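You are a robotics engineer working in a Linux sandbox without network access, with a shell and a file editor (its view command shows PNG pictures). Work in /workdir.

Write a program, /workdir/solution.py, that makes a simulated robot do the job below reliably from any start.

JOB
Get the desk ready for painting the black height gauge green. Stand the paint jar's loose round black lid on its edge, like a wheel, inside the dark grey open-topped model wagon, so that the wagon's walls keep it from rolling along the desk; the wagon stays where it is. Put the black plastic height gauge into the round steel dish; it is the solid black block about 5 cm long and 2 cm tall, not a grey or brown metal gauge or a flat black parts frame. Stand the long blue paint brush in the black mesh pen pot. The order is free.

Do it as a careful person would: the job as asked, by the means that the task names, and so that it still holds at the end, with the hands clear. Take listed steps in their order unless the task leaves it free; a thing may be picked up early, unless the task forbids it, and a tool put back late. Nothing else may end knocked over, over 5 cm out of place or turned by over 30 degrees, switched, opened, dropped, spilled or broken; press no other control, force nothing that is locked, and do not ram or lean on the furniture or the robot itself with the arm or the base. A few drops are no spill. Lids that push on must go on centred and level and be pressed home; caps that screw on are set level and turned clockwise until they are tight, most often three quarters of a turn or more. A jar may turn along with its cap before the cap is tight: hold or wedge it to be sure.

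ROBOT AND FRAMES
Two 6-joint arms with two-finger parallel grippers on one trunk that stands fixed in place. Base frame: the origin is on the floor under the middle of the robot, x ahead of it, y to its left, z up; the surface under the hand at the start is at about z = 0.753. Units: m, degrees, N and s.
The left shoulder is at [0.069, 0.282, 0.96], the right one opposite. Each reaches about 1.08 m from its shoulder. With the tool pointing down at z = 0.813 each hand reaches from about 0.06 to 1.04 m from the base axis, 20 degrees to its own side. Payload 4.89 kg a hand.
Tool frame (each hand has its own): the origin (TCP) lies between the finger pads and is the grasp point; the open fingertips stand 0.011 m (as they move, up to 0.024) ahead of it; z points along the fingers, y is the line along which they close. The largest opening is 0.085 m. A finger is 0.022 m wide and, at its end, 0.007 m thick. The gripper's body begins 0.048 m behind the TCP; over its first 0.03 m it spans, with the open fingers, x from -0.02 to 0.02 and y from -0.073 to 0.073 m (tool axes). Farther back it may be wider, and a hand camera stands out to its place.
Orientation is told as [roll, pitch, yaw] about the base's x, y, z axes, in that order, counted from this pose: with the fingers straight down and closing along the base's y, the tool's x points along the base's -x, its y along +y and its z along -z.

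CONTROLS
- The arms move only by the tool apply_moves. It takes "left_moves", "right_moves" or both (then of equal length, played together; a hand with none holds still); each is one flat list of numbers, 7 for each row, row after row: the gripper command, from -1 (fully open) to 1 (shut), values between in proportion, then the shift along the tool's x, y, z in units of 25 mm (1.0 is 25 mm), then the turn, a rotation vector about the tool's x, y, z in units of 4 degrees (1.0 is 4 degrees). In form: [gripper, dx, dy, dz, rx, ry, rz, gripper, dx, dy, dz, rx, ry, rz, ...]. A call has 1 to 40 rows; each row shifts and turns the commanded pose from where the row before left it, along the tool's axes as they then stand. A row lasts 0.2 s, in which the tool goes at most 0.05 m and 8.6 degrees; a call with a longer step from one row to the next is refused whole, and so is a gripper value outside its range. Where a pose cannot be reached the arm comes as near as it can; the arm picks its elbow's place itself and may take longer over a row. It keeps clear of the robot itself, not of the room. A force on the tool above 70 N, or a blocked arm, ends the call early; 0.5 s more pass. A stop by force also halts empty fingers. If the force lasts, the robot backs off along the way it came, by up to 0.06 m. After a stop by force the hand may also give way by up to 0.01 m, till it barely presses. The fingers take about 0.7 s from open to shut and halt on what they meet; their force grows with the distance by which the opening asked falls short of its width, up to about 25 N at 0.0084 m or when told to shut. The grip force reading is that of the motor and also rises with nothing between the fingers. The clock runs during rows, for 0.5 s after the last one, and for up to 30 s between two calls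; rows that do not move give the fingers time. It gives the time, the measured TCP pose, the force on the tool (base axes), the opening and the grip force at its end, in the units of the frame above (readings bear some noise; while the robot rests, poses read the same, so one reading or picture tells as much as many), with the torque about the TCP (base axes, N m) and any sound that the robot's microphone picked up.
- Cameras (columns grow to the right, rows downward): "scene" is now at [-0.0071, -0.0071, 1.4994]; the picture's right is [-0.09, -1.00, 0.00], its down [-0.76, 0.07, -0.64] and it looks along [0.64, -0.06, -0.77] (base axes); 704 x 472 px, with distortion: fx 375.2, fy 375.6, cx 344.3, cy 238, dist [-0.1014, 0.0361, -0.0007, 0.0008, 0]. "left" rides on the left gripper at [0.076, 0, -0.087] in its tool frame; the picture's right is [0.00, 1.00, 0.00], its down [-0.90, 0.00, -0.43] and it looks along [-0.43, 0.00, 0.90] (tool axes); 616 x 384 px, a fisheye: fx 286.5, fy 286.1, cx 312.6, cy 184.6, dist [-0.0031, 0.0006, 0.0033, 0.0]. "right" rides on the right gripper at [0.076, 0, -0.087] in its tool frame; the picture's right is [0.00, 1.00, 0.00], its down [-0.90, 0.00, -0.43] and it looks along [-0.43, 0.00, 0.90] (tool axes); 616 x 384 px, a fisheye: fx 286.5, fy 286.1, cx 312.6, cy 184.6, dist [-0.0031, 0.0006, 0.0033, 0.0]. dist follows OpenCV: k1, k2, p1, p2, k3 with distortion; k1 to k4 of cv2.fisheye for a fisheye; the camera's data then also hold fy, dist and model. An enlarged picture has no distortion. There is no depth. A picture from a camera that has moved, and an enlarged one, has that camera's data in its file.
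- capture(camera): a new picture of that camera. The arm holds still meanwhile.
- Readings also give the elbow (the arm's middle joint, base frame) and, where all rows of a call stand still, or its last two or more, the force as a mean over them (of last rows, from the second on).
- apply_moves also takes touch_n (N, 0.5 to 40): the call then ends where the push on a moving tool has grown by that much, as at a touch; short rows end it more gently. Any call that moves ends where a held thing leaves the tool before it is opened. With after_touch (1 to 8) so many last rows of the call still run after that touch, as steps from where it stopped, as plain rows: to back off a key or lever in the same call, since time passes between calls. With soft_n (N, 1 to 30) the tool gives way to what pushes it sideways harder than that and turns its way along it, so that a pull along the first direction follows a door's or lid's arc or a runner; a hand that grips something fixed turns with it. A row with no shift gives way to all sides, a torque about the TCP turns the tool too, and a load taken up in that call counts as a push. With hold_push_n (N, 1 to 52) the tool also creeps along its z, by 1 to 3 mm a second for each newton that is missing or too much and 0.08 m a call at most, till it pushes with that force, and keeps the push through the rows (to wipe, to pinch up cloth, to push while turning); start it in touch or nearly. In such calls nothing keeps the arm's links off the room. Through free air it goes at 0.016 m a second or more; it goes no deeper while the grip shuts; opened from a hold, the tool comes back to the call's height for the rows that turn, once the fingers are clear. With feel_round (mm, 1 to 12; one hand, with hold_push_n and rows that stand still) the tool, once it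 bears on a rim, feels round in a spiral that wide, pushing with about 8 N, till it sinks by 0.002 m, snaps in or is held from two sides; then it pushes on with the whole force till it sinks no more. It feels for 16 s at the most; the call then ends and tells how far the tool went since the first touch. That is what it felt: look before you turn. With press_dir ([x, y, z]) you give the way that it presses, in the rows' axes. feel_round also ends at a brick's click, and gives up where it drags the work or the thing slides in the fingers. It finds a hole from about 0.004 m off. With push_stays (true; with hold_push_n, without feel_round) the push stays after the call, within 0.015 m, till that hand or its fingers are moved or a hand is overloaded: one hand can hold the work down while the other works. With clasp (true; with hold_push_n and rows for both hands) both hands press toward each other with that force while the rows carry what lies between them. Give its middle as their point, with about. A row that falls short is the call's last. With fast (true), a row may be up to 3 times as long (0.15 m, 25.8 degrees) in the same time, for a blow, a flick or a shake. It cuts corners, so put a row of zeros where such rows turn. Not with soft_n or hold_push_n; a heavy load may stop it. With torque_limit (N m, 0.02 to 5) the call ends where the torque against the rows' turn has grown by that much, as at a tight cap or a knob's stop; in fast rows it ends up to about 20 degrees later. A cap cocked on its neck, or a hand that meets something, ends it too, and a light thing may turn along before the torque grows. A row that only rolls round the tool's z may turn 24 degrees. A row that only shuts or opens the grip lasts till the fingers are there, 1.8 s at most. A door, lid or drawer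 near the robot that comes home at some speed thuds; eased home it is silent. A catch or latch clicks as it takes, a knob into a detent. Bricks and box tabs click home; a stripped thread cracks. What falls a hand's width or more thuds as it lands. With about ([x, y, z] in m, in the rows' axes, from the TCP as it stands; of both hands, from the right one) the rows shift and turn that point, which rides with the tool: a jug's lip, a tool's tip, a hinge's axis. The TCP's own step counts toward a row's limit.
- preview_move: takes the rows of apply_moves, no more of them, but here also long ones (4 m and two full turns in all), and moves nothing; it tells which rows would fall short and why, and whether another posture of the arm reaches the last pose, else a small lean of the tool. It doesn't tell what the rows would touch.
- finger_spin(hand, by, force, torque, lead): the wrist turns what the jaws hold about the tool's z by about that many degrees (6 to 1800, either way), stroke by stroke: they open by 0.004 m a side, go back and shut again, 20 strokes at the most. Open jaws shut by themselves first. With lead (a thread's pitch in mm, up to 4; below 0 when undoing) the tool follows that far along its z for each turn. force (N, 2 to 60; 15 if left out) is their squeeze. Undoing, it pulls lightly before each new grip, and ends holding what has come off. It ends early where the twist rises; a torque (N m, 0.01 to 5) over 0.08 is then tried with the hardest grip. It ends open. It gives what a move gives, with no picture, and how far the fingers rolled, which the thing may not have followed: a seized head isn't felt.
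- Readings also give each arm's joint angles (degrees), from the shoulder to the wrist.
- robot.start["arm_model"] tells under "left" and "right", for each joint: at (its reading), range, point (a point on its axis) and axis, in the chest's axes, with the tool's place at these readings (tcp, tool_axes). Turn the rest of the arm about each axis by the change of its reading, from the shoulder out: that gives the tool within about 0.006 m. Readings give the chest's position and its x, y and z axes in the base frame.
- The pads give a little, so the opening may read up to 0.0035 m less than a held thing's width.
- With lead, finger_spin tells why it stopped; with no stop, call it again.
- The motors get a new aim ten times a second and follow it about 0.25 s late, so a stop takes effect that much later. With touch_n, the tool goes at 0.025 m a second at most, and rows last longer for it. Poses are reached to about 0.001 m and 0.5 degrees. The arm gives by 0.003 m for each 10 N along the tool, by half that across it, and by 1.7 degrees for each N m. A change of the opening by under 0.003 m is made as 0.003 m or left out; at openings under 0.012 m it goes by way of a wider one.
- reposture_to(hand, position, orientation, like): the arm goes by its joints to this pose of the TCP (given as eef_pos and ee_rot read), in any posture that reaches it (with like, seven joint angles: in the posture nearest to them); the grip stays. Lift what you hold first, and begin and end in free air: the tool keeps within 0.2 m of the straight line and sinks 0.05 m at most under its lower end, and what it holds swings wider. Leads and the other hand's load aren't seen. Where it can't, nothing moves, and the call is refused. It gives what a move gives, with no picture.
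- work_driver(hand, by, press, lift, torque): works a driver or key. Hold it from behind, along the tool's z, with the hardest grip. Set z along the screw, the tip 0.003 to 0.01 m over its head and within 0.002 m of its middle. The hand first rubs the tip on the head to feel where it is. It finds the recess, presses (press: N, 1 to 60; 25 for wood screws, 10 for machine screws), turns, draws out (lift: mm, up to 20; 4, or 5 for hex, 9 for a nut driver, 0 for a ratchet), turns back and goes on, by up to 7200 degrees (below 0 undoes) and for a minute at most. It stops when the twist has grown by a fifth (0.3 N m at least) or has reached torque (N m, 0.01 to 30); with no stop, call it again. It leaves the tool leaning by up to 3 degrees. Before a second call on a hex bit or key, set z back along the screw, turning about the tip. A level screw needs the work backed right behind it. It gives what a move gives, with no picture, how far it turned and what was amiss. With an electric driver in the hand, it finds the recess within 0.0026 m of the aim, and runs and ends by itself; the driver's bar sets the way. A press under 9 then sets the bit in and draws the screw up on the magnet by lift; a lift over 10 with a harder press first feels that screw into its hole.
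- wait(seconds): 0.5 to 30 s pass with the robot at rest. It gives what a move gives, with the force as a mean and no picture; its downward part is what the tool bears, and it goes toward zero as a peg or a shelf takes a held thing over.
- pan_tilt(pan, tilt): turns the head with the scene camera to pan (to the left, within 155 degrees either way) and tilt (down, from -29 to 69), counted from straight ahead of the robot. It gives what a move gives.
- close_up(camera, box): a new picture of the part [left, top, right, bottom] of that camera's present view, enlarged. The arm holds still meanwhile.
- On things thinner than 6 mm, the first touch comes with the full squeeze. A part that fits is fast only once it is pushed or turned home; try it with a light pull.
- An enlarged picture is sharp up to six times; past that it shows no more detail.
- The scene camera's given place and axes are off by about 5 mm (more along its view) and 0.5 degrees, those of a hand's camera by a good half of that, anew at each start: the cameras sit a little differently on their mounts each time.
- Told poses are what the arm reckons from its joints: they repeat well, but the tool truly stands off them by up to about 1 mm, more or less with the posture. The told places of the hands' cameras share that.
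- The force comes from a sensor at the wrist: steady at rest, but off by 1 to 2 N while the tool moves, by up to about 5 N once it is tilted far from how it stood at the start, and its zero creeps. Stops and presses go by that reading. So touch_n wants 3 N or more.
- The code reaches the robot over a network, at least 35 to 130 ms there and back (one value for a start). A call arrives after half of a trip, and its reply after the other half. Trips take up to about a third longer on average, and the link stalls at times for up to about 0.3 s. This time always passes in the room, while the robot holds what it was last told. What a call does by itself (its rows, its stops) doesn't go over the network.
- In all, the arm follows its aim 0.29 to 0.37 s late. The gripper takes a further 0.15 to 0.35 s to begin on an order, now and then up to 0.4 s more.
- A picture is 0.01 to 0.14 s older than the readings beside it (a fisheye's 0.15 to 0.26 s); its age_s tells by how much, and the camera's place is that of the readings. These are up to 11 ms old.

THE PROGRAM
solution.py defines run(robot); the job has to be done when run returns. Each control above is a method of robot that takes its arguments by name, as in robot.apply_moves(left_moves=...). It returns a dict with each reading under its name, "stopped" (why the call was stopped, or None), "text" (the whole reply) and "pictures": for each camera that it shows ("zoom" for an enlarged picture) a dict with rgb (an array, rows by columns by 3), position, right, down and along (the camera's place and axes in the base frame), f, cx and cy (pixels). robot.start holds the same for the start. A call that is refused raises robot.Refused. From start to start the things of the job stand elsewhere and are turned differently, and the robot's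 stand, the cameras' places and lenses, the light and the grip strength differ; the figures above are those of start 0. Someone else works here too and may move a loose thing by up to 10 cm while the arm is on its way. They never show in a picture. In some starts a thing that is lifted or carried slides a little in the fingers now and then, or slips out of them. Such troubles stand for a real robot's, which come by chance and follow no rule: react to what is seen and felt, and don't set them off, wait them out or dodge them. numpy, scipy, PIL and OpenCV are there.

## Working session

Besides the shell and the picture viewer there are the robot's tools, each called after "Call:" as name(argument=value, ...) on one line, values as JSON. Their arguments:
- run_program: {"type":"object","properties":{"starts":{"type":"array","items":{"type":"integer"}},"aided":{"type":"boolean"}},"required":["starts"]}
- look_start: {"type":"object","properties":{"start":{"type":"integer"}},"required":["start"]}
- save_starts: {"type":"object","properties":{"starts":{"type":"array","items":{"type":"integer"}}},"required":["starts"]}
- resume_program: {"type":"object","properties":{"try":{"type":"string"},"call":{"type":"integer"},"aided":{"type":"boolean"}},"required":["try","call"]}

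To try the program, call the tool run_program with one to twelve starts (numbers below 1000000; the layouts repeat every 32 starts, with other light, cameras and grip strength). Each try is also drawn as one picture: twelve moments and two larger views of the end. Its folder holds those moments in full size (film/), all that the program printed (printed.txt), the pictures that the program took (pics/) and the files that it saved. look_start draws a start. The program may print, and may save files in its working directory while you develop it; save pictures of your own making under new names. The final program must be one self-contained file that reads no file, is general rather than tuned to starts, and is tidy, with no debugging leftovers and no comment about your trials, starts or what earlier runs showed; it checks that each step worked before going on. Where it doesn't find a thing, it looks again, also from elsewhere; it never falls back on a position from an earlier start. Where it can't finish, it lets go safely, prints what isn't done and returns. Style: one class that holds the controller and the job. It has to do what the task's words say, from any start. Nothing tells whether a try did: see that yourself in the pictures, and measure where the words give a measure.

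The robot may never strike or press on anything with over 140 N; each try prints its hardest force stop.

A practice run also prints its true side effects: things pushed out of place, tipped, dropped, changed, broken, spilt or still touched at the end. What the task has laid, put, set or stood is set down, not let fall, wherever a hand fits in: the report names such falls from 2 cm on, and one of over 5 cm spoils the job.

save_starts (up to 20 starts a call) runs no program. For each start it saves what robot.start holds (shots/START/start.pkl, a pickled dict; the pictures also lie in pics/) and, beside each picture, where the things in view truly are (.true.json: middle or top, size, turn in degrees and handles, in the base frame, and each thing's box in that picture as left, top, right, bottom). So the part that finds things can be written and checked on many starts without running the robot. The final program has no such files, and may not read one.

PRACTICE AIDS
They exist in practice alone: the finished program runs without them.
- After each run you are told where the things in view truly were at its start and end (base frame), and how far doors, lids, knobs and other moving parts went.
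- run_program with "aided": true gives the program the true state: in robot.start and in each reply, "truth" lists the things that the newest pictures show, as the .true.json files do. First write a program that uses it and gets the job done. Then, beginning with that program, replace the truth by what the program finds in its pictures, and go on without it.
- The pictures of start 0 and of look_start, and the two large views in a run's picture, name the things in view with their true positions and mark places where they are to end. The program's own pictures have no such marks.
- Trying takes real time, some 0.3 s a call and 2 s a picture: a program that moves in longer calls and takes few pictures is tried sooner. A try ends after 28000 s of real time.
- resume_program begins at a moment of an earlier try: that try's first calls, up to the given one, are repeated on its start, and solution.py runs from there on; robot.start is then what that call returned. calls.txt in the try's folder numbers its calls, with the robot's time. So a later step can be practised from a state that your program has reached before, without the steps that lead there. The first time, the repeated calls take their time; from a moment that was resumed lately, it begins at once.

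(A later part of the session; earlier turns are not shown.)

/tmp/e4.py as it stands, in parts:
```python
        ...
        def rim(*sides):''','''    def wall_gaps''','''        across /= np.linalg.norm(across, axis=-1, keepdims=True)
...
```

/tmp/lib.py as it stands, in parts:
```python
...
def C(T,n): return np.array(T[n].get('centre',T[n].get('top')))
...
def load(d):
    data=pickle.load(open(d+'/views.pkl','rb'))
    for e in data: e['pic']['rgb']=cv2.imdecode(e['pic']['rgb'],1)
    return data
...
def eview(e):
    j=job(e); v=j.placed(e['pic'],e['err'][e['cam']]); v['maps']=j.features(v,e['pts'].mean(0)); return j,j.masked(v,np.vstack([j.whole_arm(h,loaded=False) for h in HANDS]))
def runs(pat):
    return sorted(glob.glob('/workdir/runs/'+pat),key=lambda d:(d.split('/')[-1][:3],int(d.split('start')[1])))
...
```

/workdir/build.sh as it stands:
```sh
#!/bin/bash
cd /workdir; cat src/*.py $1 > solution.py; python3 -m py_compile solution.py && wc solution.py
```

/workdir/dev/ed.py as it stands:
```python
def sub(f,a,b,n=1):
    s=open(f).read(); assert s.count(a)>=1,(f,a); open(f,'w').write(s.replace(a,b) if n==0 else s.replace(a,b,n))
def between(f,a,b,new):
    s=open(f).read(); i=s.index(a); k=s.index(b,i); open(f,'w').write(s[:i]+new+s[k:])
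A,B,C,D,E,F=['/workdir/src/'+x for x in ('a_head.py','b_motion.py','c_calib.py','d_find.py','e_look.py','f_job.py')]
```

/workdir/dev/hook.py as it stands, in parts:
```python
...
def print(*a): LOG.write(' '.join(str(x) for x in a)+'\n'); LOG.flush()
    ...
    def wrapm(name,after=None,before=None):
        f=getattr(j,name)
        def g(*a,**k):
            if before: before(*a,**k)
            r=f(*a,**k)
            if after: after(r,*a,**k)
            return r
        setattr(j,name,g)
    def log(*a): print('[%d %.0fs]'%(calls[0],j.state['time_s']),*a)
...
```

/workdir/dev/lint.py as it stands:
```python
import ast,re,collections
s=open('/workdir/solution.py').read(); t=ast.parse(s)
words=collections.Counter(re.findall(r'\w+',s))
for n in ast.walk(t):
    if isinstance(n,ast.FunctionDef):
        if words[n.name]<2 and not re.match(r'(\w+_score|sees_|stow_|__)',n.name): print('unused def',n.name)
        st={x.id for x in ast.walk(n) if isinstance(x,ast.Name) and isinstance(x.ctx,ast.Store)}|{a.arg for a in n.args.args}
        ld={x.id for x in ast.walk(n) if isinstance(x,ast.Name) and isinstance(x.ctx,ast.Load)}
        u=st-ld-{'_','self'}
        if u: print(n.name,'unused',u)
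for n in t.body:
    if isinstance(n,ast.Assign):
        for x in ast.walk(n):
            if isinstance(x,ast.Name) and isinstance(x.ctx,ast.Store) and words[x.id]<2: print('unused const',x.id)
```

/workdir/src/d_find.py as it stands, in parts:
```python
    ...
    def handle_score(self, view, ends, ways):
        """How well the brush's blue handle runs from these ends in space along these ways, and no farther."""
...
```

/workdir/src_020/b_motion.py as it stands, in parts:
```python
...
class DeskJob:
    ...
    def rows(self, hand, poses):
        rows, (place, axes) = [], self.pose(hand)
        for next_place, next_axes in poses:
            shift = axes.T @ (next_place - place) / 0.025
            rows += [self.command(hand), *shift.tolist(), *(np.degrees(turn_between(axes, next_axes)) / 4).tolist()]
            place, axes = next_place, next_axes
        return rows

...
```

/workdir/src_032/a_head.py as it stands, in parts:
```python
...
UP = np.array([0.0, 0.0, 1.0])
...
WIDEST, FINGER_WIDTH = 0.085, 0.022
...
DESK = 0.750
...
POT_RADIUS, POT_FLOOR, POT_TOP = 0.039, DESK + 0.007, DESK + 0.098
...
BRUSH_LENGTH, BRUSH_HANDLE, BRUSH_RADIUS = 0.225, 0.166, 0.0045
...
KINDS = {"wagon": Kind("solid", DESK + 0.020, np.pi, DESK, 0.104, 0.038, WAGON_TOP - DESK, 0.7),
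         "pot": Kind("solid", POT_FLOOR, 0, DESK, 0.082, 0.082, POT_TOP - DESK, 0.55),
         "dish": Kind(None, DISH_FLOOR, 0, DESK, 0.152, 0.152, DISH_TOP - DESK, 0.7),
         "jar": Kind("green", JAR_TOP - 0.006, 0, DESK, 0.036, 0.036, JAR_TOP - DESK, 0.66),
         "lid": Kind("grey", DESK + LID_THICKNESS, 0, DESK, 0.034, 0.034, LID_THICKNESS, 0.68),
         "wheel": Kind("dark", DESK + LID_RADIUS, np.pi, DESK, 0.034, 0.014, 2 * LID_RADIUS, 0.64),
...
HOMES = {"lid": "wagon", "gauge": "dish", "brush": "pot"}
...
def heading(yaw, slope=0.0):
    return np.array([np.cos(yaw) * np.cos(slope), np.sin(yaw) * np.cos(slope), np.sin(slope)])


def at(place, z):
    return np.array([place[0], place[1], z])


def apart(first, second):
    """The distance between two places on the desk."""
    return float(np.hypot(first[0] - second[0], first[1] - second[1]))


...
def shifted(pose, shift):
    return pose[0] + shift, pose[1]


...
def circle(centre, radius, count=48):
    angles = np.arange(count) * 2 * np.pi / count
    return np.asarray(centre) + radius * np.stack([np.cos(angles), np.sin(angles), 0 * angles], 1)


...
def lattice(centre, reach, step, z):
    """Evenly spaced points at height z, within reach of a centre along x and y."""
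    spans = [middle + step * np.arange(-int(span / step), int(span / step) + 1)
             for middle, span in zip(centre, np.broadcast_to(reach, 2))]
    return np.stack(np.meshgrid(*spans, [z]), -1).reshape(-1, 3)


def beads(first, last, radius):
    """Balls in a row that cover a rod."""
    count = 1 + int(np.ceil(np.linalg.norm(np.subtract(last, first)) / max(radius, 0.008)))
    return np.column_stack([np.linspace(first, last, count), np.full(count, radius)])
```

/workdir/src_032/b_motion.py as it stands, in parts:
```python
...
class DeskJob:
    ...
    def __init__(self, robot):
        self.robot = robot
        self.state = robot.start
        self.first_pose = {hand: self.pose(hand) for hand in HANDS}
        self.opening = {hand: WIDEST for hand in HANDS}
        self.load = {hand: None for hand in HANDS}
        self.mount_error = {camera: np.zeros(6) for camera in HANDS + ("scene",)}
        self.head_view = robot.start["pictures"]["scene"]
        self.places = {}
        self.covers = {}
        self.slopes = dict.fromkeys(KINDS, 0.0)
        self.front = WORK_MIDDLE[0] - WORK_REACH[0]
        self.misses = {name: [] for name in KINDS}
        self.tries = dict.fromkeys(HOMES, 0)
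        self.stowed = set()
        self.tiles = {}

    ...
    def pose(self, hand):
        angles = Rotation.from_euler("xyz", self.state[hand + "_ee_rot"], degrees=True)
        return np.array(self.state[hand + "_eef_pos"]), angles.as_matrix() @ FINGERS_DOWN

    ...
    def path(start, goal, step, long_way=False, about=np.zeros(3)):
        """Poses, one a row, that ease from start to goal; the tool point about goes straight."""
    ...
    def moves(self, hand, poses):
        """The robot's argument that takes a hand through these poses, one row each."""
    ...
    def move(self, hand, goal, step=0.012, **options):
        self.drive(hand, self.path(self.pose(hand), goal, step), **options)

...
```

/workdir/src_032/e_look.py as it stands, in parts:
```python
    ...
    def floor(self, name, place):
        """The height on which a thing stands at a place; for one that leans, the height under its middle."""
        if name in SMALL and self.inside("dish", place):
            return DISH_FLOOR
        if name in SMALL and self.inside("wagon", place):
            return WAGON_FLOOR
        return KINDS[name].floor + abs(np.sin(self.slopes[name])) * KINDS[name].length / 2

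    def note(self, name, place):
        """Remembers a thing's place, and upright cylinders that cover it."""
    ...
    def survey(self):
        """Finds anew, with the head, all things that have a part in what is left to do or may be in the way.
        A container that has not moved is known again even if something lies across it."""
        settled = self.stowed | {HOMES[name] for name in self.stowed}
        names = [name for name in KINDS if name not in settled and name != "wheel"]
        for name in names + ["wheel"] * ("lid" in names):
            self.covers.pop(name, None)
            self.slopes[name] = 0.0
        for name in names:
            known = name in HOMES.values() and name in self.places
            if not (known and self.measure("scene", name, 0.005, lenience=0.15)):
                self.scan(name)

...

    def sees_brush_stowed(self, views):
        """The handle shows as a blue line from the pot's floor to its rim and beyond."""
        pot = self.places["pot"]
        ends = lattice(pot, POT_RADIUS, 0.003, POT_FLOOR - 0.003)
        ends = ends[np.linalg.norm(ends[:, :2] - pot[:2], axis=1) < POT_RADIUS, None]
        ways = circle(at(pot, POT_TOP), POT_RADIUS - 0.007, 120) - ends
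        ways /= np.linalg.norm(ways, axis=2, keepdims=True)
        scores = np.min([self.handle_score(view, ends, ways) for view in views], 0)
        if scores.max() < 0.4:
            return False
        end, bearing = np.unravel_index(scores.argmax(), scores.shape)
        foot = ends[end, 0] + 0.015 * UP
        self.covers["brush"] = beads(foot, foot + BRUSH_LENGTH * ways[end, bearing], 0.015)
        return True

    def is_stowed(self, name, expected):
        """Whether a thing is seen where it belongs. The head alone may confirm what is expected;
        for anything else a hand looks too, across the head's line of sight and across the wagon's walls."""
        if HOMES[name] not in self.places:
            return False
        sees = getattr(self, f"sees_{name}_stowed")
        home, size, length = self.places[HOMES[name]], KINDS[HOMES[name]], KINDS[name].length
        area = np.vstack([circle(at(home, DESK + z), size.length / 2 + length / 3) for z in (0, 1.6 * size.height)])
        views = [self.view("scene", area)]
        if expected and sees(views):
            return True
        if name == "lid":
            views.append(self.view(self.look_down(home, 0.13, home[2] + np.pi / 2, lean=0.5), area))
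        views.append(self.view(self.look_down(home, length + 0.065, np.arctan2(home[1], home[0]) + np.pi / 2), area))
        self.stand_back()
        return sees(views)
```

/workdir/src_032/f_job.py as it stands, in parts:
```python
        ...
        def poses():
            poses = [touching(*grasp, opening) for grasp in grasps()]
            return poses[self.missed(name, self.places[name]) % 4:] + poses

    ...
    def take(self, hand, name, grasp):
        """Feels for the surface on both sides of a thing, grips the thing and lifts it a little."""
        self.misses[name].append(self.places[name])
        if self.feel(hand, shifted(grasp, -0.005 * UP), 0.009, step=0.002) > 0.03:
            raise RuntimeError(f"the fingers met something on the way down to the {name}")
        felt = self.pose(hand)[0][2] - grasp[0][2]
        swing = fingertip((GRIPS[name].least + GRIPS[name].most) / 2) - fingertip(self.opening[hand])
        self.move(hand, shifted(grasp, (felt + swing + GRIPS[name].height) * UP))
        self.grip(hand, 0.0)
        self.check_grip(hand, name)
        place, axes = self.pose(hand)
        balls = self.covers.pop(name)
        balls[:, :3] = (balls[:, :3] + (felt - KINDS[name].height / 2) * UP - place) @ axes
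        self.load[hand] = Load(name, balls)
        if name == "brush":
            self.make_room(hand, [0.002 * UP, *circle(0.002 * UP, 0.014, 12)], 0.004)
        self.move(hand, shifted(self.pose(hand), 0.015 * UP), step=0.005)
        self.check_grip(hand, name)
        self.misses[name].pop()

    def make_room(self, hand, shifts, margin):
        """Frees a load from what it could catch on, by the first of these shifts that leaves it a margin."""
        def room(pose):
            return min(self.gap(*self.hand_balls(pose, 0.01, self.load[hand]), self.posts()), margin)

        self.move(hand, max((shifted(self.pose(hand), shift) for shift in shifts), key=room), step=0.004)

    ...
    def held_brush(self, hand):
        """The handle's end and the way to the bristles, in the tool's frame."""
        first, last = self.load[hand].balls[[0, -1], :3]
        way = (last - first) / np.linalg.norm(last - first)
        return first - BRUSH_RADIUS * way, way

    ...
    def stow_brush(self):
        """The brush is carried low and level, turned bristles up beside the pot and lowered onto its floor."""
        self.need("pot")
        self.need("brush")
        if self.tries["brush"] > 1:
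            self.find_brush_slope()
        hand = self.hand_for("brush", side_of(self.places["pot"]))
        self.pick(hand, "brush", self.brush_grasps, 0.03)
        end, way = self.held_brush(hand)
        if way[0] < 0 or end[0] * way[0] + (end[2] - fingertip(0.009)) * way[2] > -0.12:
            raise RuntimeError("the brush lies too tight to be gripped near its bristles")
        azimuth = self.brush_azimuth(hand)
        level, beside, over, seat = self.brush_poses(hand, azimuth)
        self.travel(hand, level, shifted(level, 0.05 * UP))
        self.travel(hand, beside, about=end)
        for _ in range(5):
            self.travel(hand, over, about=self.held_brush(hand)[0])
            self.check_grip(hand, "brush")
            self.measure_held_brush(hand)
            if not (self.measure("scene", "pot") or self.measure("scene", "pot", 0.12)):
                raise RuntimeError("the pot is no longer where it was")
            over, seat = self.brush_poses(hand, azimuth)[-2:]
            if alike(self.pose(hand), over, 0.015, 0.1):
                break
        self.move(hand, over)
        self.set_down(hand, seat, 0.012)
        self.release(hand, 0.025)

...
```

```bash
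cd /workdir; cp -r src src_033; python3 - <<'E'
exec(open('/workdir/dev/ed.py').read())
sub(B,'''        self.slopes = dict.fromkeys(KINDS, 0.0)
''','''        self.slopes = dict.fromkeys(KINDS, 0.0)
        self.perches = dict.fromkeys(KINDS, 0.0)
''')
sub(E,'''        """The height on which a thing stands at a place; for one that leans, the height under its middle."""''',
'''        """The height on which a thing stands at a place. For one that leans by its slope, with its low end
        held off the desk by its perch, it is the height under its middle."""''')
sub(E,'return KINDS[name].floor + abs(np.sin(self.slopes[name])) * KINDS[name].length / 2','return KINDS[name].floor + self.perches[name] + abs(np.sin(self.slopes[name])) * KINDS[name].length / 2')
sub(E,'            self.slopes[name] = 0.0\n','            self.slopes[name] = self.perches[name] = 0.0\n')
between(E,'    def sees_brush_stowed','    def is_stowed','''    def sees_brush_stowed(self, views):
        """Whether the blue handle runs from the pot's floor over its rim.
        Also notes a brush that has jammed between the wall and the rim, short of the floor."""
        pot = self.places["pot"]
        floor = lattice(pot, POT_RADIUS, 0.003, POT_FLOOR - 0.003)
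        wall = [circle(at(pot, z), POT_RADIUS - 0.002, 72) for z in np.arange(POT_FLOOR + 0.01, POT_TOP, 0.003)]
        ends = np.vstack([floor[np.linalg.norm(floor[:, :2] - pot[:2], axis=1) < POT_RADIUS], *wall])
        ways = circle(at(pot, POT_TOP + 0.003), POT_RADIUS - 0.004, 120) - ends[:, None]
        ways /= np.linalg.norm(ways, axis=2, keepdims=True)
        jammed = ends[:, 2] > POT_FLOOR
        scores = np.min([self.handle_score(view, ends[:, None], ways) for view in views], 0) - 0.08 * jammed[:, None]
        if scores.max() < 0.4:
            return False
        index, bearing = np.unravel_index(scores.argmax(), scores.shape)
        end, way = ends[index], ways[index, bearing]
        if jammed[index]:
            self.slopes["brush"], self.perches["brush"] = np.arcsin(way[2]), end[2] - DESK - BRUSH_RADIUS
            self.note("brush", [*(end + way * BRUSH_LENGTH / 2)[:2], np.arctan2(way[1], way[0])])
        else:
            self.covers["brush"] = beads(end + 0.015 * UP, end + 0.015 * UP + BRUSH_LENGTH * way, 0.015)
        return not jammed[index]

''')
sub(F,'''        if name == "brush":
            self.make_room(''','''        if self.perches[name]:
            away = heading(self.places[name][2], self.slopes[name] + 0.2)
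            self.move(hand, shifted(self.pose(hand), 0.02 * away), step=0.004)
        elif name == "brush":
            self.make_room(''')
sub(F,'if self.tries["brush"] > 1:','if self.tries["brush"] > 1 and not self.perches["brush"]:')
E
cat > dev/x_jam.py <<'E'

def extra(j,log,wrapm,T):
    rng=np.random.default_rng(); real=j.play; left=[2]
    HOMES.pop('lid'); HOMES.pop('gauge')
    def play(hand,poses,**o):
        l=j.load[hand]
        if not l or l.name!='brush' or j.opening[hand]!=0 or len(poses)<2 or not left[0]: return real(hand,poses,**o)
        end,way=j.held_brush(hand); pot=j.places['pot']
        d=[apart(p[0]+p[1]@end,pot) for p in poses]; up=[(p[1]@way)[2] for p in poses]
        if not (d[0]>0.045 and d[-1]<0.01 and up[0]>0.8): return real(hand,poses,**o)
        lim=rng.uniform(0.003,0.04); k=max(0,next(i for i,x in enumerate(d) if x<lim or i==len(d)-1)-int(rng.integers(0,2)))
        left[0]-=1; j.tiles.clear()
        ps=(poses+poses[-1:]*3)[:k+3]; rows=j.moves(hand,ps)[hand+'_moves']
        for i in range(k,len(ps)): rows[7*i]=float(1-2*(j.state[hand+'_opening']+0.02)/WIDEST)
        j.state=j.robot.apply_moves(**{hand+'_moves':rows}); j.state=j.robot.wait(seconds=1.0); real(hand,[j.pose(hand)])
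        log('DROP',k,len(poses),np.round(d,3))
        return 'forced drop'
    j.play=play
    wrapm('is_stowed',lambda r,n,**k: log('STOWED',r,'slope %.0f perch %.3f'%(np.degrees(j.slopes['brush']),j.perches['brush']),np.round(j.places['brush'],3),'z %.3f'%(j.floor('brush',j.places['brush'])+BRUSH_RADIUS),T['art brush']['centre'],T['art brush']['yaw']))
E
./build.sh "dev/hook.py dev/x_jam.py"; awk 'length>120' src/*.py
cat > dev/t_jam.py <<'E'
from lib import *
import json
print(json.load(open('/workdir/runs/033_start423/pics/460_zoom.json')))
E
cd dev; python3 t_jam.py
```

```text
 1625 10465 91252 solution.py
{'position': [-0.0088, -0.0109, 1.4976], 'right': [-0.1398, -0.9902, 0.0], 'down': [-0.7727, 0.1091, -0.6254], 'along': [0.6192, -0.0874, -0.7803], 'f': 1454.5, 'cx': 1223.8, 'cy': 275.9, 'age_s': 0.113}
```

Call:
run_program(starts=[423,425,416,420,421,422], aided=true)

```text
start 423: the program ran to its end; ended at 192 s after 194 calls; force stops 0; side effects: none; picture: runs/034_start423/film.png
truly, at the start (base frame, m): green paint lid middle [0.432, 0.05, 0.755], turned -90.0 degrees; open wagon floor top [0.613, 0.12, 0.765], turned -172.0 degrees; black height gauge middle [0.774, -0.186, 0.763], turned 34.0 degrees; dish top [0.499, -0.392, 0.764], turned -55.0 degrees; art brush middle [0.512, 0.13, 0.755], turned -86.0 degrees; pen pot middle [0.625, 0.413, 0.799], turned -25.0 degrees; green paint jar middle [0.468, -0.143, 0.77], turned -43.0 degrees; tweezers middle [0.753, 0.284, 0.757], turned -58.0 degrees; open wagon middle [0.613, 0.12, 0.767], turned -172.0 degrees; tweezers leg middle [0.755, 0.289, 0.757], turned to -0.0 degrees (shut 0.0, open 5.0); sprue offcut middle [0.503, -0.377, 0.765], turned -35.0 degrees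; steel parts dish middle [0.499, -0.392, 0.771], turned -55.0 degrees; sprue offcut middle [0.494, -0.406, 0.765], turned -20.0 degrees
truly, at the end (base frame, m): green paint lid middle [0.432, 0.05, 0.755], turned -90.0 degrees; open wagon floor top [0.613, 0.12, 0.765], turned -172.0 degrees; black height gauge middle [0.774, -0.186, 0.763], turned 34.0 degrees; dish top [0.499, -0.392, 0.764], turned -55.0 degrees; art brush middle [0.627, 0.383, 0.846], turned -84.0 degrees; pen pot middle [0.625, 0.413, 0.799], turned -25.0 degrees; sprue offcut middle [0.494, -0.406, 0.765], turned -20.0 degrees; sprue offcut middle [0.503, -0.377, 0.765], turned -35.0 degrees; steel parts dish middle [0.499, -0.392, 0.771], turned -55.0 degrees
truly, parts that move: tweezers leg turns from 0 (shut) to 5 (open) degrees: -0 at the start, -0 to -0 on the way, -0 at the end; desk lamp head turns from -25 (shut) to 50 (open) degrees: -0 at the start, -0 to -0 on the way, -0 at the end; ink pad lid turns from 0 (shut) to 178 (open) degrees: 178 at the start, 178 to 178 on the way, 178 at the end

start 425: the program ran to its end; ended at 240 s after 182 calls; force stops 0; side effects: none; picture: runs/034_start425/film.png
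truly, at the start (base frame, m): green paint lid middle [0.382, 0.0, 0.755], turned -90.0 degrees; open wagon floor top [0.489, 0.135, 0.765], turned -56.0 degrees; black height gauge middle [0.741, -0.146, 0.763], turned -27.0 degrees; dish top [0.499, -0.442, 0.764], turned 145.0 degrees; art brush middle [0.444, 0.378, 0.755], turned 4.0 degrees; pen pot middle [0.617, 0.422, 0.799], turned 83.0 degrees; tweezers middle [0.703, 0.234, 0.757], turned -58.0 degrees; tweezers leg middle [0.705, 0.239, 0.757], turned to -0.0 degrees (shut 0.0, open 5.0); open wagon middle [0.489, 0.135, 0.767], turned -56.0 degrees; green paint jar middle [0.602, -0.091, 0.77], turned 60.0 degrees; rubber stamp middle [0.585, 0.64, 0.788], turned -90.0 degrees; small screwdriver middle [0.74, 0.555, 0.754], turned 28.0 degrees; cross screwdriver middle [0.82, 0.41, 0.765], turned -4.0 degrees
truly, at the end (base frame, m): green paint lid middle [0.382, 0.0, 0.755], turned -90.0 degrees; open wagon floor top [0.489, 0.135, 0.765], turned -56.0 degrees; black height gauge middle [0.741, -0.146, 0.763], turned -27.0 degrees; dish top [0.499, -0.442, 0.764], turned 145.0 degrees; art brush middle [0.62, 0.393, 0.847], turned -80.0 degrees; pen pot middle [0.617, 0.422, 0.799], turned 83.0 degrees; sprue offcut middle [0.499, -0.428, 0.765], turned -180.0 degrees; sprue offcut middle [0.5, -0.458, 0.765], turned 165.0 degrees; steel parts dish middle [0.499, -0.442, 0.771], turned 145.0 degrees
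truly, parts that move: tweezers leg turns from 0 (shut) to 5 (open) degrees: -0 at the start, -0 to -0 on the way, -0 at the end; ink pad lid turns from 0 (shut) to 178 (open) degrees: 178 at the start, 178 to 178 on the way, 178 at the end; desk lamp head turns from -25 (shut) to 50 (open) degrees: -0 at the start, -0 to -0 on the way, -0 at the end; scale tare button slides from 0 (shut) to 2 (open) mm: -0 at the start, -0 to -0 on the way, -0 at the end; open wagon axle turns from 0 (shut) to 360 (open) degrees: -0 at the start, -0 to -0 on the way, -0 at the end; open wagon axle turns from 0 (shut) to 360 (open) degrees: -0 at the start, -0 to -0 on the way, -0 at the end

start 416: the program ran to its end; ended at 106 s after 94 calls; force stops 0; side effects: none; picture: runs/034_start416/film.png
truly, at the start (base frame, m): green paint lid middle [0.382, 0.0, 0.755], turned -90.0 degrees; open wagon floor top [0.597, 0.081, 0.765], turned -3.0 degrees; black height gauge middle [0.72, -0.07, 0.763], turned 57.0 degrees; dish top [0.504, -0.324, 0.764], turned -31.0 degrees; art brush middle [0.475, 0.19, 0.755], turned -165.0 degrees; pen pot middle [0.517, 0.343, 0.799], turned -153.0 degrees; tweezers middle [0.703, 0.234, 0.757], turned -58.0 degrees; tweezers leg middle [0.705, 0.239, 0.757], turned to -0.0 degrees (shut 0.0, open 5.0); sprue offcut middle [0.502, -0.309, 0.765], turned -11.0 degrees; green paint jar middle [0.402, -0.089, 0.77], turned -147.0 degrees; steel parts dish middle [0.504, -0.324, 0.771], turned -31.0 degrees; cross screwdriver middle [0.82, 0.41, 0.765], turned -4.0 degrees; sprue offcut middle [0.505, -0.339, 0.765], turned 4.0 degrees; small screwdriver middle [0.74, 0.555, 0.754], turned 28.0 degrees; pencil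 middle [0.86, 0.375, 0.754], turned 1.0 degrees; open wagon middle [0.597, 0.081, 0.767], turned -3.0 degrees
truly, at the end (base frame, m): green paint lid middle [0.382, 0.0, 0.755], turned -90.0 degrees; open wagon floor top [0.597, 0.081, 0.765], turned -3.0 degrees; black height gauge middle [0.72, -0.07, 0.763], turned 57.0 degrees; dish top [0.504, -0.324, 0.764], turned -31.0 degrees; art brush middle [0.531, 0.316, 0.846], turned -63.0 degrees; pen pot middle [0.517, 0.343, 0.799], turned -153.0 degrees; sprue offcut middle [0.505, -0.339, 0.765], turned 4.0 degrees
truly, parts that move: tweezers leg turns from 0 (shut) to 5 (open) degrees: -0 at the start, -0 to -0 on the way, -0 at the end

start 420: the program ran to its end; ended at 243 s after 223 calls; force stops 0; side effects: none; picture: runs/034_start420/film.png
truly, at the start (base frame, m): green paint lid middle [0.332, -0.05, 0.755], turned -90.0 degrees; open wagon floor top [0.462, -0.093, 0.765], turned -60.0 degrees; black height gauge middle [0.615, -0.205, 0.763], turned 61.0 degrees; dish top [0.503, -0.529, 0.764], turned -14.0 degrees; art brush middle [0.354, 0.354, 0.755], turned -72.0 degrees; pen pot middle [0.562, 0.433, 0.799], turned -13.0 degrees; desk lamp head middle [0.916, 0.129, 1.17], turned to -0.0 degrees (shut -25.0, open 50.0); open wagon middle [0.462, -0.093, 0.767], turned -60.0 degrees; steel parts dish middle [0.503, -0.529, 0.771], turned -14.0 degrees; model shunter middle [0.66, -0.585, 0.794], turned -90.0 degrees; zip bag middle [0.763, -0.152, 0.754], its own corners [[0.736, -0.129, 0.753], [0.744, -0.181, 0.754], [0.789, -0.174, 0.754], [0.782, -0.123, 0.753]], 100% lying open; leaflet bag middle [0.781, -0.169, 0.753], its own corners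 [[0.742, -0.127, 0.753], [0.737, -0.205, 0.753], [0.821, -0.21, 0.753], [0.826, -0.133, 0.753]], 100% lying open; tweezers middle [0.653, 0.184, 0.757], turned -58.0 degrees; tweezers leg middle [0.655, 0.189, 0.757], turned to -0.0 degrees (shut 0.0, open 5.0); green paint jar middle [0.564, -0.03, 0.77], turned 126.0 degrees; studded height gauge middle [0.716, -0.066, 0.759], turned -82.0 degrees
truly, at the end (base frame, m): green paint lid middle [0.332, -0.05, 0.755], turned -90.0 degrees; open wagon floor top [0.462, -0.093, 0.765], turned -60.0 degrees; black height gauge middle [0.615, -0.205, 0.763], turned 61.0 degrees; dish top [0.503, -0.529, 0.764], turned -14.0 degrees; art brush middle [0.571, 0.405, 0.846], turned -73.0 degrees; pen pot middle [0.562, 0.433, 0.799], turned -13.0 degrees
truly, parts that move: desk lamp head turns from -25 (shut) to 50 (open) degrees: -0 at the start, -0 to -0 on the way, -0 at the end; tweezers leg turns from 0 (shut) to 5 (open) degrees: -0 at the start, -0 to -0 on the way, -0 at the end; keyboard forward arrow key slides from 0 (shut) to 4 (open) mm: -0 at the start, -0 to -0 on the way, -0 at the end; keyboard down arrow key slides from 0 (shut) to 4 (open) mm: -0 at the start, -0 to -0 on the way, -0 at the end; keyboard back arrow key slides from 0 (shut) to 4 (open) mm: -0 at the start, -0 to -0 on the way, -0 at the end; ink pad lid turns from 0 (shut) to 178 (open) degrees: 178 at the start, 178 to 178 on the way, 178 at the end; scale tare button slides from 0 (shut) to 2 (open) mm: -0 at the start, -0 to -0 on the way, -0 at the end

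start 421: the program ran to its end; ended at 226 s after 180 calls; force stops 0; side effects: none; picture: runs/034_start421/film.png
truly, at the start (base frame, m): green paint lid middle [0.382, 0.0, 0.755], turned -90.0 degrees; open wagon floor top [0.451, 0.251, 0.765], turned 40.0 degrees; black height gauge middle [0.772, -0.2, 0.763], turned 101.0 degrees; dish top [0.502, -0.324, 0.764], turned 132.0 degrees; art brush middle [0.434, 0.357, 0.755], turned -22.0 degrees; pen pot middle [0.582, 0.272, 0.799], turned -95.0 degrees; sprue offcut middle [0.506, -0.31, 0.765], turned 167.0 degrees; steel parts dish middle [0.502, -0.324, 0.771], turned 132.0 degrees; sprue offcut middle [0.5, -0.34, 0.765], turned 152.0 degrees; tweezers middle [0.703, 0.234, 0.757], turned -58.0 degrees; tweezers leg middle [0.705, 0.239, 0.757], turned to -0.0 degrees (shut 0.0, open 5.0); cross screwdriver middle [0.82, 0.41, 0.765], turned -4.0 degrees; small screwdriver middle [0.74, 0.555, 0.754], turned 28.0 degrees; open wagon middle [0.451, 0.251, 0.767], turned 40.0 degrees; rubber stamp middle [0.585, 0.64, 0.788], turned -90.0 degrees; zip bag middle [0.813, -0.102, 0.754], its own corners [[0.786, -0.079, 0.753], [0.794, -0.131, 0.754], [0.839, -0.124, 0.754], [0.832, -0.073, 0.753]], 100% lying open
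truly, at the end (base frame, m): green paint lid middle [0.382, 0.0, 0.755], turned -90.0 degrees; open wagon floor top [0.451, 0.251, 0.765], turned 40.0 degrees; black height gauge middle [0.772, -0.2, 0.763], turned 101.0 degrees; dish top [0.502, -0.324, 0.764], turned 132.0 degrees; art brush middle [0.577, 0.243, 0.847], turned -100.0 degrees; pen pot middle [0.582, 0.272, 0.799], turned -95.0 degrees; sprue offcut middle [0.5, -0.34, 0.765], turned 152.0 degrees
truly, parts that move: tweezers leg turns from 0 (shut) to 5 (open) degrees: -0 at the start, -0 to -0 on the way, -0 at the end; keyboard down arrow key slides from 0 (shut) to 4 (open) mm: -0 at the start, -0 to -0 on the way, -0 at the end; keyboard forward arrow key slides from 0 (shut) to 4 (open) mm: -0 at the start, -0 to -0 on the way, -0 at the end; keyboard back arrow key slides from 0 (shut) to 4 (open) mm: -0 at the start, -0 to -0 on the way, -0 at the end; ink pad lid turns from 0 (shut) to 178 (open) degrees: 178 at the start, 178 to 178 on the way, 178 at the end; desk lamp head turns from -25 (shut) to 50 (open) degrees: -0 at the start, -0 to -0 on the way, -0 at the end

start 422: the program ran to its end; ended at 241 s after 183 calls; force stops 0; side effects: none; picture: runs/034_start422/film.png
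truly, at the start (base frame, m): green paint lid middle [0.382, 0.0, 0.755], turned -90.0 degrees; open wagon floor top [0.554, 0.02, 0.765], turned 83.0 degrees; black height gauge middle [0.686, -0.135, 0.763], turned 149.0 degrees; dish top [0.455, -0.469, 0.764], turned 95.0 degrees; art brush middle [0.439, 0.121, 0.755], turned -4.0 degrees; pen pot middle [0.54, 0.461, 0.799], turned -139.0 degrees; desk lamp head middle [0.966, 0.179, 1.17], turned to -0.0 degrees (shut -25.0, open 50.0); tweezers middle [0.703, 0.234, 0.757], turned -58.0 degrees; tweezers leg middle [0.705, 0.239, 0.757], turned to -0.0 degrees (shut 0.0, open 5.0); sprue offcut middle [0.466, -0.46, 0.765], turned 130.0 degrees; steel parts dish middle [0.455, -0.469, 0.771], turned 95.0 degrees; sprue offcut middle [0.444, -0.48, 0.765], turned 115.0 degrees; model shunter middle [0.71, -0.535, 0.794], turned -90.0 degrees; open wagon middle [0.554, 0.02, 0.767], turned 83.0 degrees; green paint jar middle [0.46, 0.045, 0.77], turned -134.0 degrees; zip bag middle [0.813, -0.102, 0.754], its own corners [[0.786, -0.079, 0.753], [0.794, -0.131, 0.754], [0.839, -0.124, 0.754], [0.832, -0.073, 0.753]], 100% lying open
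truly, at the end (base frame, m): green paint lid middle [0.382, 0.0, 0.755], turned -90.0 degrees; open wagon floor top [0.554, 0.02, 0.765], turned 83.0 degrees; black height gauge middle [0.686, -0.135, 0.763], turned 149.0 degrees; dish top [0.455, -0.469, 0.764], turned 95.0 degrees; art brush middle [0.546, 0.431, 0.846], turned -80.0 degrees; pen pot middle [0.54, 0.461, 0.799], turned -139.0 degrees; sprue offcut middle [0.466, -0.46, 0.765], turned 130.0 degrees; sprue offcut middle [0.444, -0.48, 0.765], turned 115.0 degrees; steel parts dish middle [0.455, -0.469, 0.771], turned 95.0 degrees
truly, parts that move: desk lamp head turns from -25 (shut) to 50 (open) degrees: -0 at the start, -0 to -0 on the way, -0 at the end; tweezers leg turns from 0 (shut) to 5 (open) degrees: -0 at the start, -0 to -0 on the way, -0 at the end; keyboard forward arrow key slides from 0 (shut) to 4 (open) mm: -0 at the start, -0 to -0 on the way, -0 at the end; keyboard down arrow key slides from 0 (shut) to 4 (open) mm: -0 at the start, -0 to -0 on the way, -0 at the end; ink pad lid turns from 0 (shut) to 178 (open) degrees: 178 at the start, 178 to 178 on the way, 178 at the end; scale tare button slides from 0 (shut) to 2 (open) mm: -0 at the start, -0 to -0 on the way, -0 at the end
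```

```bash
cd /workdir; for d in runs/034_*; do echo == $d; grep -E "DROP|STOWED|Setback|SLOPE|!|~|check|Trace|Error|see left brush|see right brush" $d/log.txt | cut -c1-190; done
```

```text
== runs/034_start416
[50 54s] see left brush 0.93 (0.474 0.190 195) err -0.7 -0.3 -0
   ~ slid 68 _run_code>stow_brush>travel brush [-23.  -0.  19.] -> [-152.  -10.   49.] op 0.0295
[70 80s] DROP 3 7 [0.052 0.037 0.022 0.007 0.    0.    0.   ]
Setback: the left hand stopped: forced drop.
[93 105s] check brush 2 True [0.531, 0.316, 0.846] 54
[93 105s] STOWED True slope 0 perch 0.000 [0.614 0.358 6.152] z 0.754 [0.531, 0.316, 0.846] -63.0
[94 105s] check brush 1 True [0.531, 0.316, 0.846] 54
[94 105s] STOWED True slope 0 perch 0.000 [0.614 0.358 6.152] z 0.754 [0.531, 0.316, 0.846] -63.0
== runs/034_start420
[68 64s] see left brush 0.84 (0.354 0.355 288) err -0.4 +0.5 -0
   ~ slid 84 _run_code>stow_brush>travel brush [-22.   0.  20.] -> [-186.    1.  279.] op 0.0297
[86 89s] DROP 2 7 [0.053 0.038 0.023 0.008 0.    0.    0.   ]
Setback: the left hand stopped: forced drop.
[126 122s] check brush 2 False [0.608, 0.193, 0.758] 0
[126 122s] STOWED False slope 0 perch 0.000 [0.608 0.191 4.937] z 0.754 [0.608, 0.193, 0.758] -78.0
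[130 126s] SLOPE 0 [0.607 0.192 4.924] [0.608, 0.193, 0.758] -78.0
[134 133s] see left brush 0.95 (0.609 0.192 283) err +1.0 -0.8 +1
   ~ slid 151 _run_code>stow_brush>travel brush [-23.  -0.  20.] -> [-128.  -12.   66.] op 0.0297
[153 156s] DROP 4 7 [0.053 0.038 0.023 0.008 0.    0.    0.   ]
Setback: the left hand stopped: forced drop.
[192 188s] check brush 2 False [0.578, 0.383, 0.865] 38
[192 188s] STOWED False slope 40 perch 0.037 [ 0.578  0.382 -1.252] z 0.863 [0.578, 0.383, 0.865] -73.0
[196 196s] see left brush 0.91 (0.579 0.376 288) err +0.6 -6.8 +1
   ~ slid 218 stow_brush>release>grip brush [-18.   0.   8.] -> [-37.  -9.  10.] op 0.0339
[222 242s] check brush 1 True [0.571, 0.405, 0.846] 54
[222 242s] STOWED True slope 40 perch 0.037 [0.579 0.376 5.02 ] z 0.863 [0.571, 0.405, 0.846] -73.0
[223 242s] check brush 1 True [0.571, 0.405, 0.846] 54
[223 242s] STOWED True slope 40 perch 0.037 [0.579 0.376 5.02 ] z 0.863 [0.571, 0.405, 0.846] -73.0
== runs/034_start421
   ~ truth 52 pick>line_up>travel art brush [0.434, 0.357, 0.755] -> [0.499, 0.401, 0.755] -11.0 36
[53 62s] see left brush None 
Setback: the brush is not where the head saw it.
[76 90s] check brush 2 False [0.499, 0.401, 0.755] 36
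[76 90s] STOWED False slope 0 perch 0.000 [0.498 0.399 6.109] z 0.754 [0.499, 0.401, 0.755] -11.0
[80 94s] SLOPE 0 [0.499 0.401 6.105] [0.499, 0.401, 0.755] -11.0
[84 103s] see left brush 0.91 (0.498 0.402 350) err -0.7 +0.6 +1
   ~ slid 101 _run_code>stow_brush>travel brush [-21.  -1.  20.] -> [-200.    9.  233.] op 0.0295
[103 132s] DROP 1 7 [0.052 0.037 0.022 0.007 0.    0.    0.   ]
Setback: the left hand stopped: forced drop.
[127 159s] check brush 2 False [0.572, 0.071, 0.755] 54
[127 159s] STOWED False slope 0 perch 0.000 [0.571 0.071 4.567] z 0.754 [0.572, 0.071, 0.755] -101.0
[131 164s] SLOPE 0 [0.571 0.071 4.557] [0.572, 0.071, 0.755] -101.0
[135 171s] see left brush 0.91 (0.572 0.074 260) err -0.4 +2.8 +1
   ~ slid 153 _run_code>stow_brush>travel brush [-60.  -1.  20.] -> [-190.    3.   53.] op 0.0272
[155 198s] DROP 4 7 [0.052 0.037 0.022 0.007 0.    0.    0.   ]
Setback: the left hand stopped: forced drop.
[179 225s] check brush 2 True [0.577, 0.243, 0.847] 63
[179 225s] STOWED True slope 0 perch 0.000 [0.649 0.282 5.894] z 0.754 [0.577, 0.243, 0.847] -100.0
[180 225s] check brush 1 True [0.577, 0.243, 0.847] 63
[180 225s] STOWED True slope 0 perch 0.000 [0.649 0.282 5.894] z 0.754 [0.577, 0.243, 0.847] -100.0
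== runs/034_start422
[47 56s] see left brush 0.91 (0.437 0.121 355) err -2.2 -0.1 -1
   ~ slid 65 _run_code>stow_brush>travel brush [-62.   0.  19.] -> [-223.    6.  256.] op 0.0273
   ~ slid 66 _run_code>stow_brush>travel brush [-223.    6.  256.] -> [-231.    5.  257.] op 0.0273
[67 90s] DROP 1 7 [0.053 0.038 0.023 0.008 0.    0.    0.   ]
Setback: the left hand stopped: forced drop.
[89 115s] check brush 2 False [0.592, 0.245, 0.755] 18
[89 115s] STOWED False slope 0 perch 0.000 [0.592 0.245 4.941] z 0.754 [0.592, 0.245, 0.755] -78.0
[93 119s] SLOPE 0 [0.591 0.243 4.921] [0.592, 0.245, 0.755] -78.0
[97 126s] see left brush 0.92 (0.592 0.246 283) err -0.1 +1.0 +1
   ~ slid 115 _run_code>stow_brush>travel brush [-20.  -0.  19.] -> [-193.   -6.  275.] op 0.0296
[117 151s] DROP 2 7 [0.053 0.038 0.023 0.008 0.    0.    0.   ]
Setback: the left hand stopped: forced drop.
[140 175s] check brush 2 False [0.61, 0.235, 0.753] 162
[140 175s] STOWED False slope 0 perch 0.000 [0.609 0.235 4.969] z 0.754 [0.61, 0.235, 0.753] -76.0
[144 180s] SLOPE 0 [0.609 0.233 4.958] [0.61, 0.235, 0.753] -76.0
[148 187s] see left brush 0.93 (0.610 0.236 284) err -0.1 +0.9 +0
   ~ slid 172 stow_brush>release>grip brush [-21.  -1.  23.] -> [-38.   3.  29.] op 0.0348
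[176 230s] check brush 1 False [0.546, 0.431, 0.846] 121
[182 240s] check brush 2 True [0.546, 0.431, 0.846] 121
[182 240s] STOWED True slope 49 perch 0.052 [ 0.525  0.403 -2.356] z 0.891 [0.546, 0.431, 0.846] -80.0
[183 240s] check brush 1 True [0.546, 0.431, 0.846] 121
[183 240s] STOWED True slope 49 perch 0.052 [ 0.525  0.403 -2.356] z 0.891 [0.546, 0.431, 0.846] -80.0
== runs/034_start423
[64 61s] see left brush 0.94 (0.513 0.127 274) err +1.1 -2.7 +0
   ~ slid 81 _run_code>stow_brush>travel brush [-47.   0.  19.] -> [-223.    4.  214.] op 0.0288
[83 85s] DROP 1 7 [0.053 0.038 0.023 0.008 0.    0.    0.   ]
Setback: the left hand stopped: forced drop.
[122 116s] check brush 2 False [0.646, 0.234, 0.755] 18
[122 116s] STOWED False slope 0 perch 0.000 [0.646 0.235 4.891] z 0.754 [0.646, 0.234, 0.755] -80.0
[126 121s] SLOPE 0 [0.647 0.233 4.886] [0.646, 0.234, 0.755] -80.0
[130 128s] see left brush 0.90 (0.647 0.236 280) err +1.5 +1.6 +0
   ~ slid 147 _run_code>stow_brush>travel brush [-21.  -0.  20.] -> [-151.    2.   55.] op 0.0295
[149 151s] DROP 2 7 [0.053 0.038 0.023 0.008 0.    0.    0.   ]
Setback: the left hand stopped: forced drop.
[188 183s] check brush 2 True [0.627, 0.383, 0.846] 62
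[188 183s] STOWED True slope 0 perch 0.000 [0.716 0.439 6.145] z 0.754 [0.627, 0.383, 0.846] -84.0
[189 183s] check brush 1 False [0.627, 0.383, 0.846] 62
[194 192s] check brush 2 True [0.627, 0.383, 0.846] 62
[194 192s] STOWED True slope 51 perch 0.031 [ 0.62   0.363 -2.172] z 0.872 [0.627, 0.383, 0.846] -84.0
== runs/034_start425
[48 58s] see left brush 0.97 (0.445 0.378 3) err +0.6 +0.2 -1
   ~ slid 65 _run_code>stow_brush>travel brush [-24.   0.  19.] -> [-127.   -3.   68.] op 0.0288
[67 85s] DROP 3 7 [0.052 0.037 0.022 0.007 0.    0.    0.   ]
Setback: the left hand stopped: forced drop.
[90 110s] check brush 2 False [0.625, 0.373, 0.866] 40
[90 110s] STOWED False slope 40 perch 0.037 [ 0.624  0.371 -1.399] z 0.863 [0.625, 0.373, 0.866] -79.0
[94 118s] see left brush 0.91 (0.625 0.373 281) err +0.3 +0.3 -0
   ~ slid 111 _run_code>stow_brush>travel brush [-12.  -0.  12.] -> [-185.    0.  214.] op 0.0285
[113 146s] DROP 0 7 [0.052 0.037 0.022 0.007 0.    0.    0.   ]
Setback: the left hand stopped: forced drop.
[136 172s] check brush 2 False [0.647, 0.231, 0.758] 18
[136 172s] STOWED False slope 0 perch 0.000 [0.649 0.233 4.913] z 0.754 [0.647, 0.231, 0.758] -78.0
[140 176s] SLOPE 4 [0.645 0.232 4.882] [0.647, 0.231, 0.758] -78.0
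[144 188s] see left brush 0.84 (0.642 0.258 280) err -4.8 +27.3 -2 WRONG
[149 190s] see left brush 0.89 (0.646 0.233 280) err -0.8 +1.5 -2
[154 193s] see left brush 0.96 (0.647 0.232 280) err -0.2 +0.7 -2
   ~ slid 177 stow_brush>release>grip brush [-21.  -0.  19.] -> [-37.  -1.  24.] op 0.0339
[181 238s] check brush 1 True [0.62, 0.393, 0.847] 56
[181 238s] STOWED True slope 4 perch 0.000 [0.647 0.232 4.887] z 0.762 [0.62, 0.393, 0.847] -80.0
[182 238s] check brush 1 True [0.62, 0.393, 0.847] 56
[182 238s] STOWED True slope 4 perch 0.000 [0.647 0.232 4.887] z 0.762 [0.62, 0.393, 0.847] -80.0
```

```bash
cd /workdir/dev; cat > t_jam.py <<'E'
from lib import *
from multiprocessing import Pool
def one(d):
    if not os.path.exists(d+'/views.pkl'): return []
    try: data=pickle.load(open(d+'/views.pkl','rb'))
    except Exception: return []
    out=[]; prev=None
    for e in data:
        if 'is_stowed' not in e['stack'] or 'pot' not in e['places'] or apart(e['pts'].mean(0),e['places']['pot'])>0.005: continue
        e['pic']['rgb']=cv2.imdecode(e['pic']['rgb'],1)
        try: j,v=eview(e)
        except Exception as x: continue
        pot=j.places['pot']
        floor = lattice(pot, POT_RADIUS, 0.003, POT_FLOOR - 0.003)
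        wall = [circle(at(pot, z), POT_RADIUS - 0.002, 72) for z in np.arange(POT_FLOOR + 0.01, POT_TOP, 0.003)]
        ends = np.vstack([floor[np.linalg.norm(floor[:, :2] - pot[:2], axis=1) < POT_RADIUS], *wall])
        ways = circle(at(pot, POT_TOP + 0.003), POT_RADIUS - 0.004, 120) - ends[:, None]
        ways /= np.linalg.norm(ways, axis=2, keepdims=True)
        s=j.handle_score(v,ends[:,None],ways)
        if e['cam']=='scene': prev=s; k=1
        else: s=np.minimum(s,prev); k=2
        jam=ends[:,2]>POT_FLOOR
        level=ways[...,:2]/np.linalg.norm(ways[...,:2],axis=2,keepdims=True).clip(1e-6)
        dia=-(level*((ends[:,:2]-pot[:2])/POT_RADIUS)[:,None]).sum(-1)>0.85
        c=C(e['truth'],'art brush'); st='out' if apart(c,pot)>0.09 or c[2]<0.835 else 'jam' if c[2]>0.853 else 'in'
        out.append((st,k,float(s[~jam].max()),float(s[jam].max()),float((s*dia)[jam].max()),d.split('/')[-1],e['call']))
    return out
if __name__=='__main__':
    with Pool(2) as p: R=sum(p.map(one,runs('0[23]*_start*')+runs('01[6-9]_start*'),1),[])
    pickle.dump(R,open('jam.pkl','wb'))
    for st in ('in','jam','out'):
        for k in (1,2):
            a=np.array([r[2:5] for r in R if r[:2]==(st,k)])
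            if not len(a): continue
            q=[0,5,50,95,100]
            print(st,k,len(a),'floor',np.percentile(a[:,0],q),'wall-floor',np.percentile(a[:,1]-a[:,0],q),'\n     dia',np.percentile(a[:,2],q),'dia-floor',np.percentile(a[:,2]-a[:,0],q))
E
time python3 t_jam.py
```

```text
in 1 163 floor [0.3755 0.8086 0.8999 0.9531 1.    ] wall-floor [-0.156  -0.0493  0.0333  0.1421  0.2095] 
     dia [0.3488 0.7452 0.8224 0.9331 0.9859] dia-floor [-0.239  -0.1739 -0.0743  0.0622  0.2086]
in 2 23 floor [0.1167 0.2917 0.7802 0.9234 0.9417] wall-floor [-0.5674 -0.5648 -0.3522  0.0131  0.0803] 
     dia [0.1553 0.3348 0.4001 0.4891 0.5148] dia-floor [-0.5674 -0.5648 -0.3522  0.0131  0.0803]
jam 1 2 floor [0.2113 0.2123 0.2211 0.2298 0.2308] wall-floor [0.7692 0.7702 0.7789 0.7877 0.7887] 
     dia [0.9417 0.9446 0.9708 0.9971 1.    ] dia-floor [0.7304 0.7323 0.7498 0.7672 0.7692]
jam 2 2 floor [0.2113 0.2122 0.2204 0.2286 0.2295] wall-floor [0.4122 0.4159 0.4492 0.4826 0.4863] 
     dia [0.6417 0.6445 0.6696 0.6948 0.6976] dia-floor [0.4122 0.4159 0.4492 0.4826 0.4863]
out 1 37 floor [0.0013 0.0107 0.032  0.1846 0.2331] wall-floor [-0.0522 -0.0022  0.061   0.1789  0.1959] 
     dia [0.0086 0.0224 0.1083 0.2157 0.317 ] dia-floor [-0.0707 -0.0254  0.0433  0.1266  0.1948]
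out 2 37 floor [0.     0.     0.0108 0.066  0.0875] wall-floor [0.     0.0047 0.0232 0.0672 0.1804] 
     dia [0.     0.     0.0274 0.0751 0.0944] dia-floor [-0.0346 -0.0057  0.0081  0.0388  0.0431]
real	1m53.452s
user	3m10.576s
sys	0m29.719s
```

```bash
cd /workdir/dev; python3 - <<'E'
import pickle
R=pickle.load(open('jam.pkl','rb'))
for r in R:
    if r[0]=='in' and (r[2]<0.72) or r[0]=='jam': print(r[0],r[1],'%.2f %.2f %.2f'%r[2:5],r[5:])
E
```

```text
in 2 0.25 0.33 0.33 ('028_start218', 266)
in 1 0.38 0.35 0.35 ('028_start218', 313)
in 2 0.12 0.16 0.16 ('028_start218', 317)
in 2 0.70 0.47 0.47 ('034_start416', 91)
jam 1 0.23 1.00 1.00 ('034_start420', 186)
jam 2 0.23 0.64 0.64 ('034_start420', 190)
jam 1 0.21 1.00 0.94 ('034_start425', 84)
jam 2 0.21 0.70 0.70 ('034_start425', 88)
in 2 0.70 0.49 0.49 ('019_start38', 238)
in 2 0.71 0.48 0.48 ('019_start38', 256)
in 2 0.71 0.40 0.40 ('019_start41', 235)
in 2 0.64 0.40 0.40 ('019_start41', 253)
in 2 0.70 0.39 0.39 ('019_start43', 254)
```

```bash
cd /workdir; python3 - <<'E'
exec(open('/workdir/dev/ed.py').read())
between(E,'        scores = np.min([self.handle_score(view, ends[:, None], ways)','        end, way = ends[index]','''        scores = np.min([self.handle_score(view, ends[:, None], ways) for view in views], 0)
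        index, bearing = np.unravel_index((scores - 0.2 * jammed[:, None]).argmax(), scores.shape)
        if scores[index, bearing] < 0.4:
            return False
''')
E
./build.sh; awk 'length>120' solution.py; python3 dev/lint.py; grep -n -A24 'def sees_brush_stowed' solution.py; cp -r src src_035
```

```text
 1528 10055 84681 solution.py
1060:    def sees_brush_stowed(self, views):
1061-        """Whether the blue handle runs from the pot's floor over its rim.
1062-        Also notes a brush that has jammed between the wall and the rim, short of the floor."""
1063-        pot = self.places["pot"]
1064-        floor = lattice(pot, POT_RADIUS, 0.003, POT_FLOOR - 0.003)
1065-        wall = [circle(at(pot, z), POT_RADIUS - 0.002, 72) for z in np.arange(POT_FLOOR + 0.01, POT_TOP, 0.003)]
1066-        ends = np.vstack([floor[np.linalg.norm(floor[:, :2] - pot[:2], axis=1) < POT_RADIUS], *wall])
1067-        ways = circle(at(pot, POT_TOP + 0.003), POT_RADIUS - 0.004, 120) - ends[:, None]
1068-        ways /= np.linalg.norm(ways, axis=2, keepdims=True)
1069-        jammed = ends[:, 2] > POT_FLOOR
1070-        scores = np.min([self.handle_score(view, ends[:, None], ways) for view in views], 0)
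1071-        index, bearing = np.unravel_index((scores - 0.2 * jammed[:, None]).argmax(), scores.shape)
1072-        if scores[index, bearing] < 0.4:
1073-            return False
1074-        end, way = ends[index], ways[index, bearing]
1075-        if jammed[index]:
1076-            self.slopes["brush"], self.perches["brush"] = np.arcsin(way[2]), end[2] - DESK - BRUSH_RADIUS
1077-            self.note("brush", [*(end + way * BRUSH_LENGTH / 2)[:2], np.arctan2(way[1], way[0])])
1078-        else:
1079-            self.covers["brush"] = beads(end + 0.015 * UP, end + 0.015 * UP + BRUSH_LENGTH * way, 0.015)
1080-        return not jammed[index]
1081-
1082-    def is_stowed(self, name, expected):
1083-        """Whether a thing is seen where it belongs. The head alone may confirm what is expected;
1084-        for anything else a hand looks too, across the head's line of sight and across the wagon's walls."""
```

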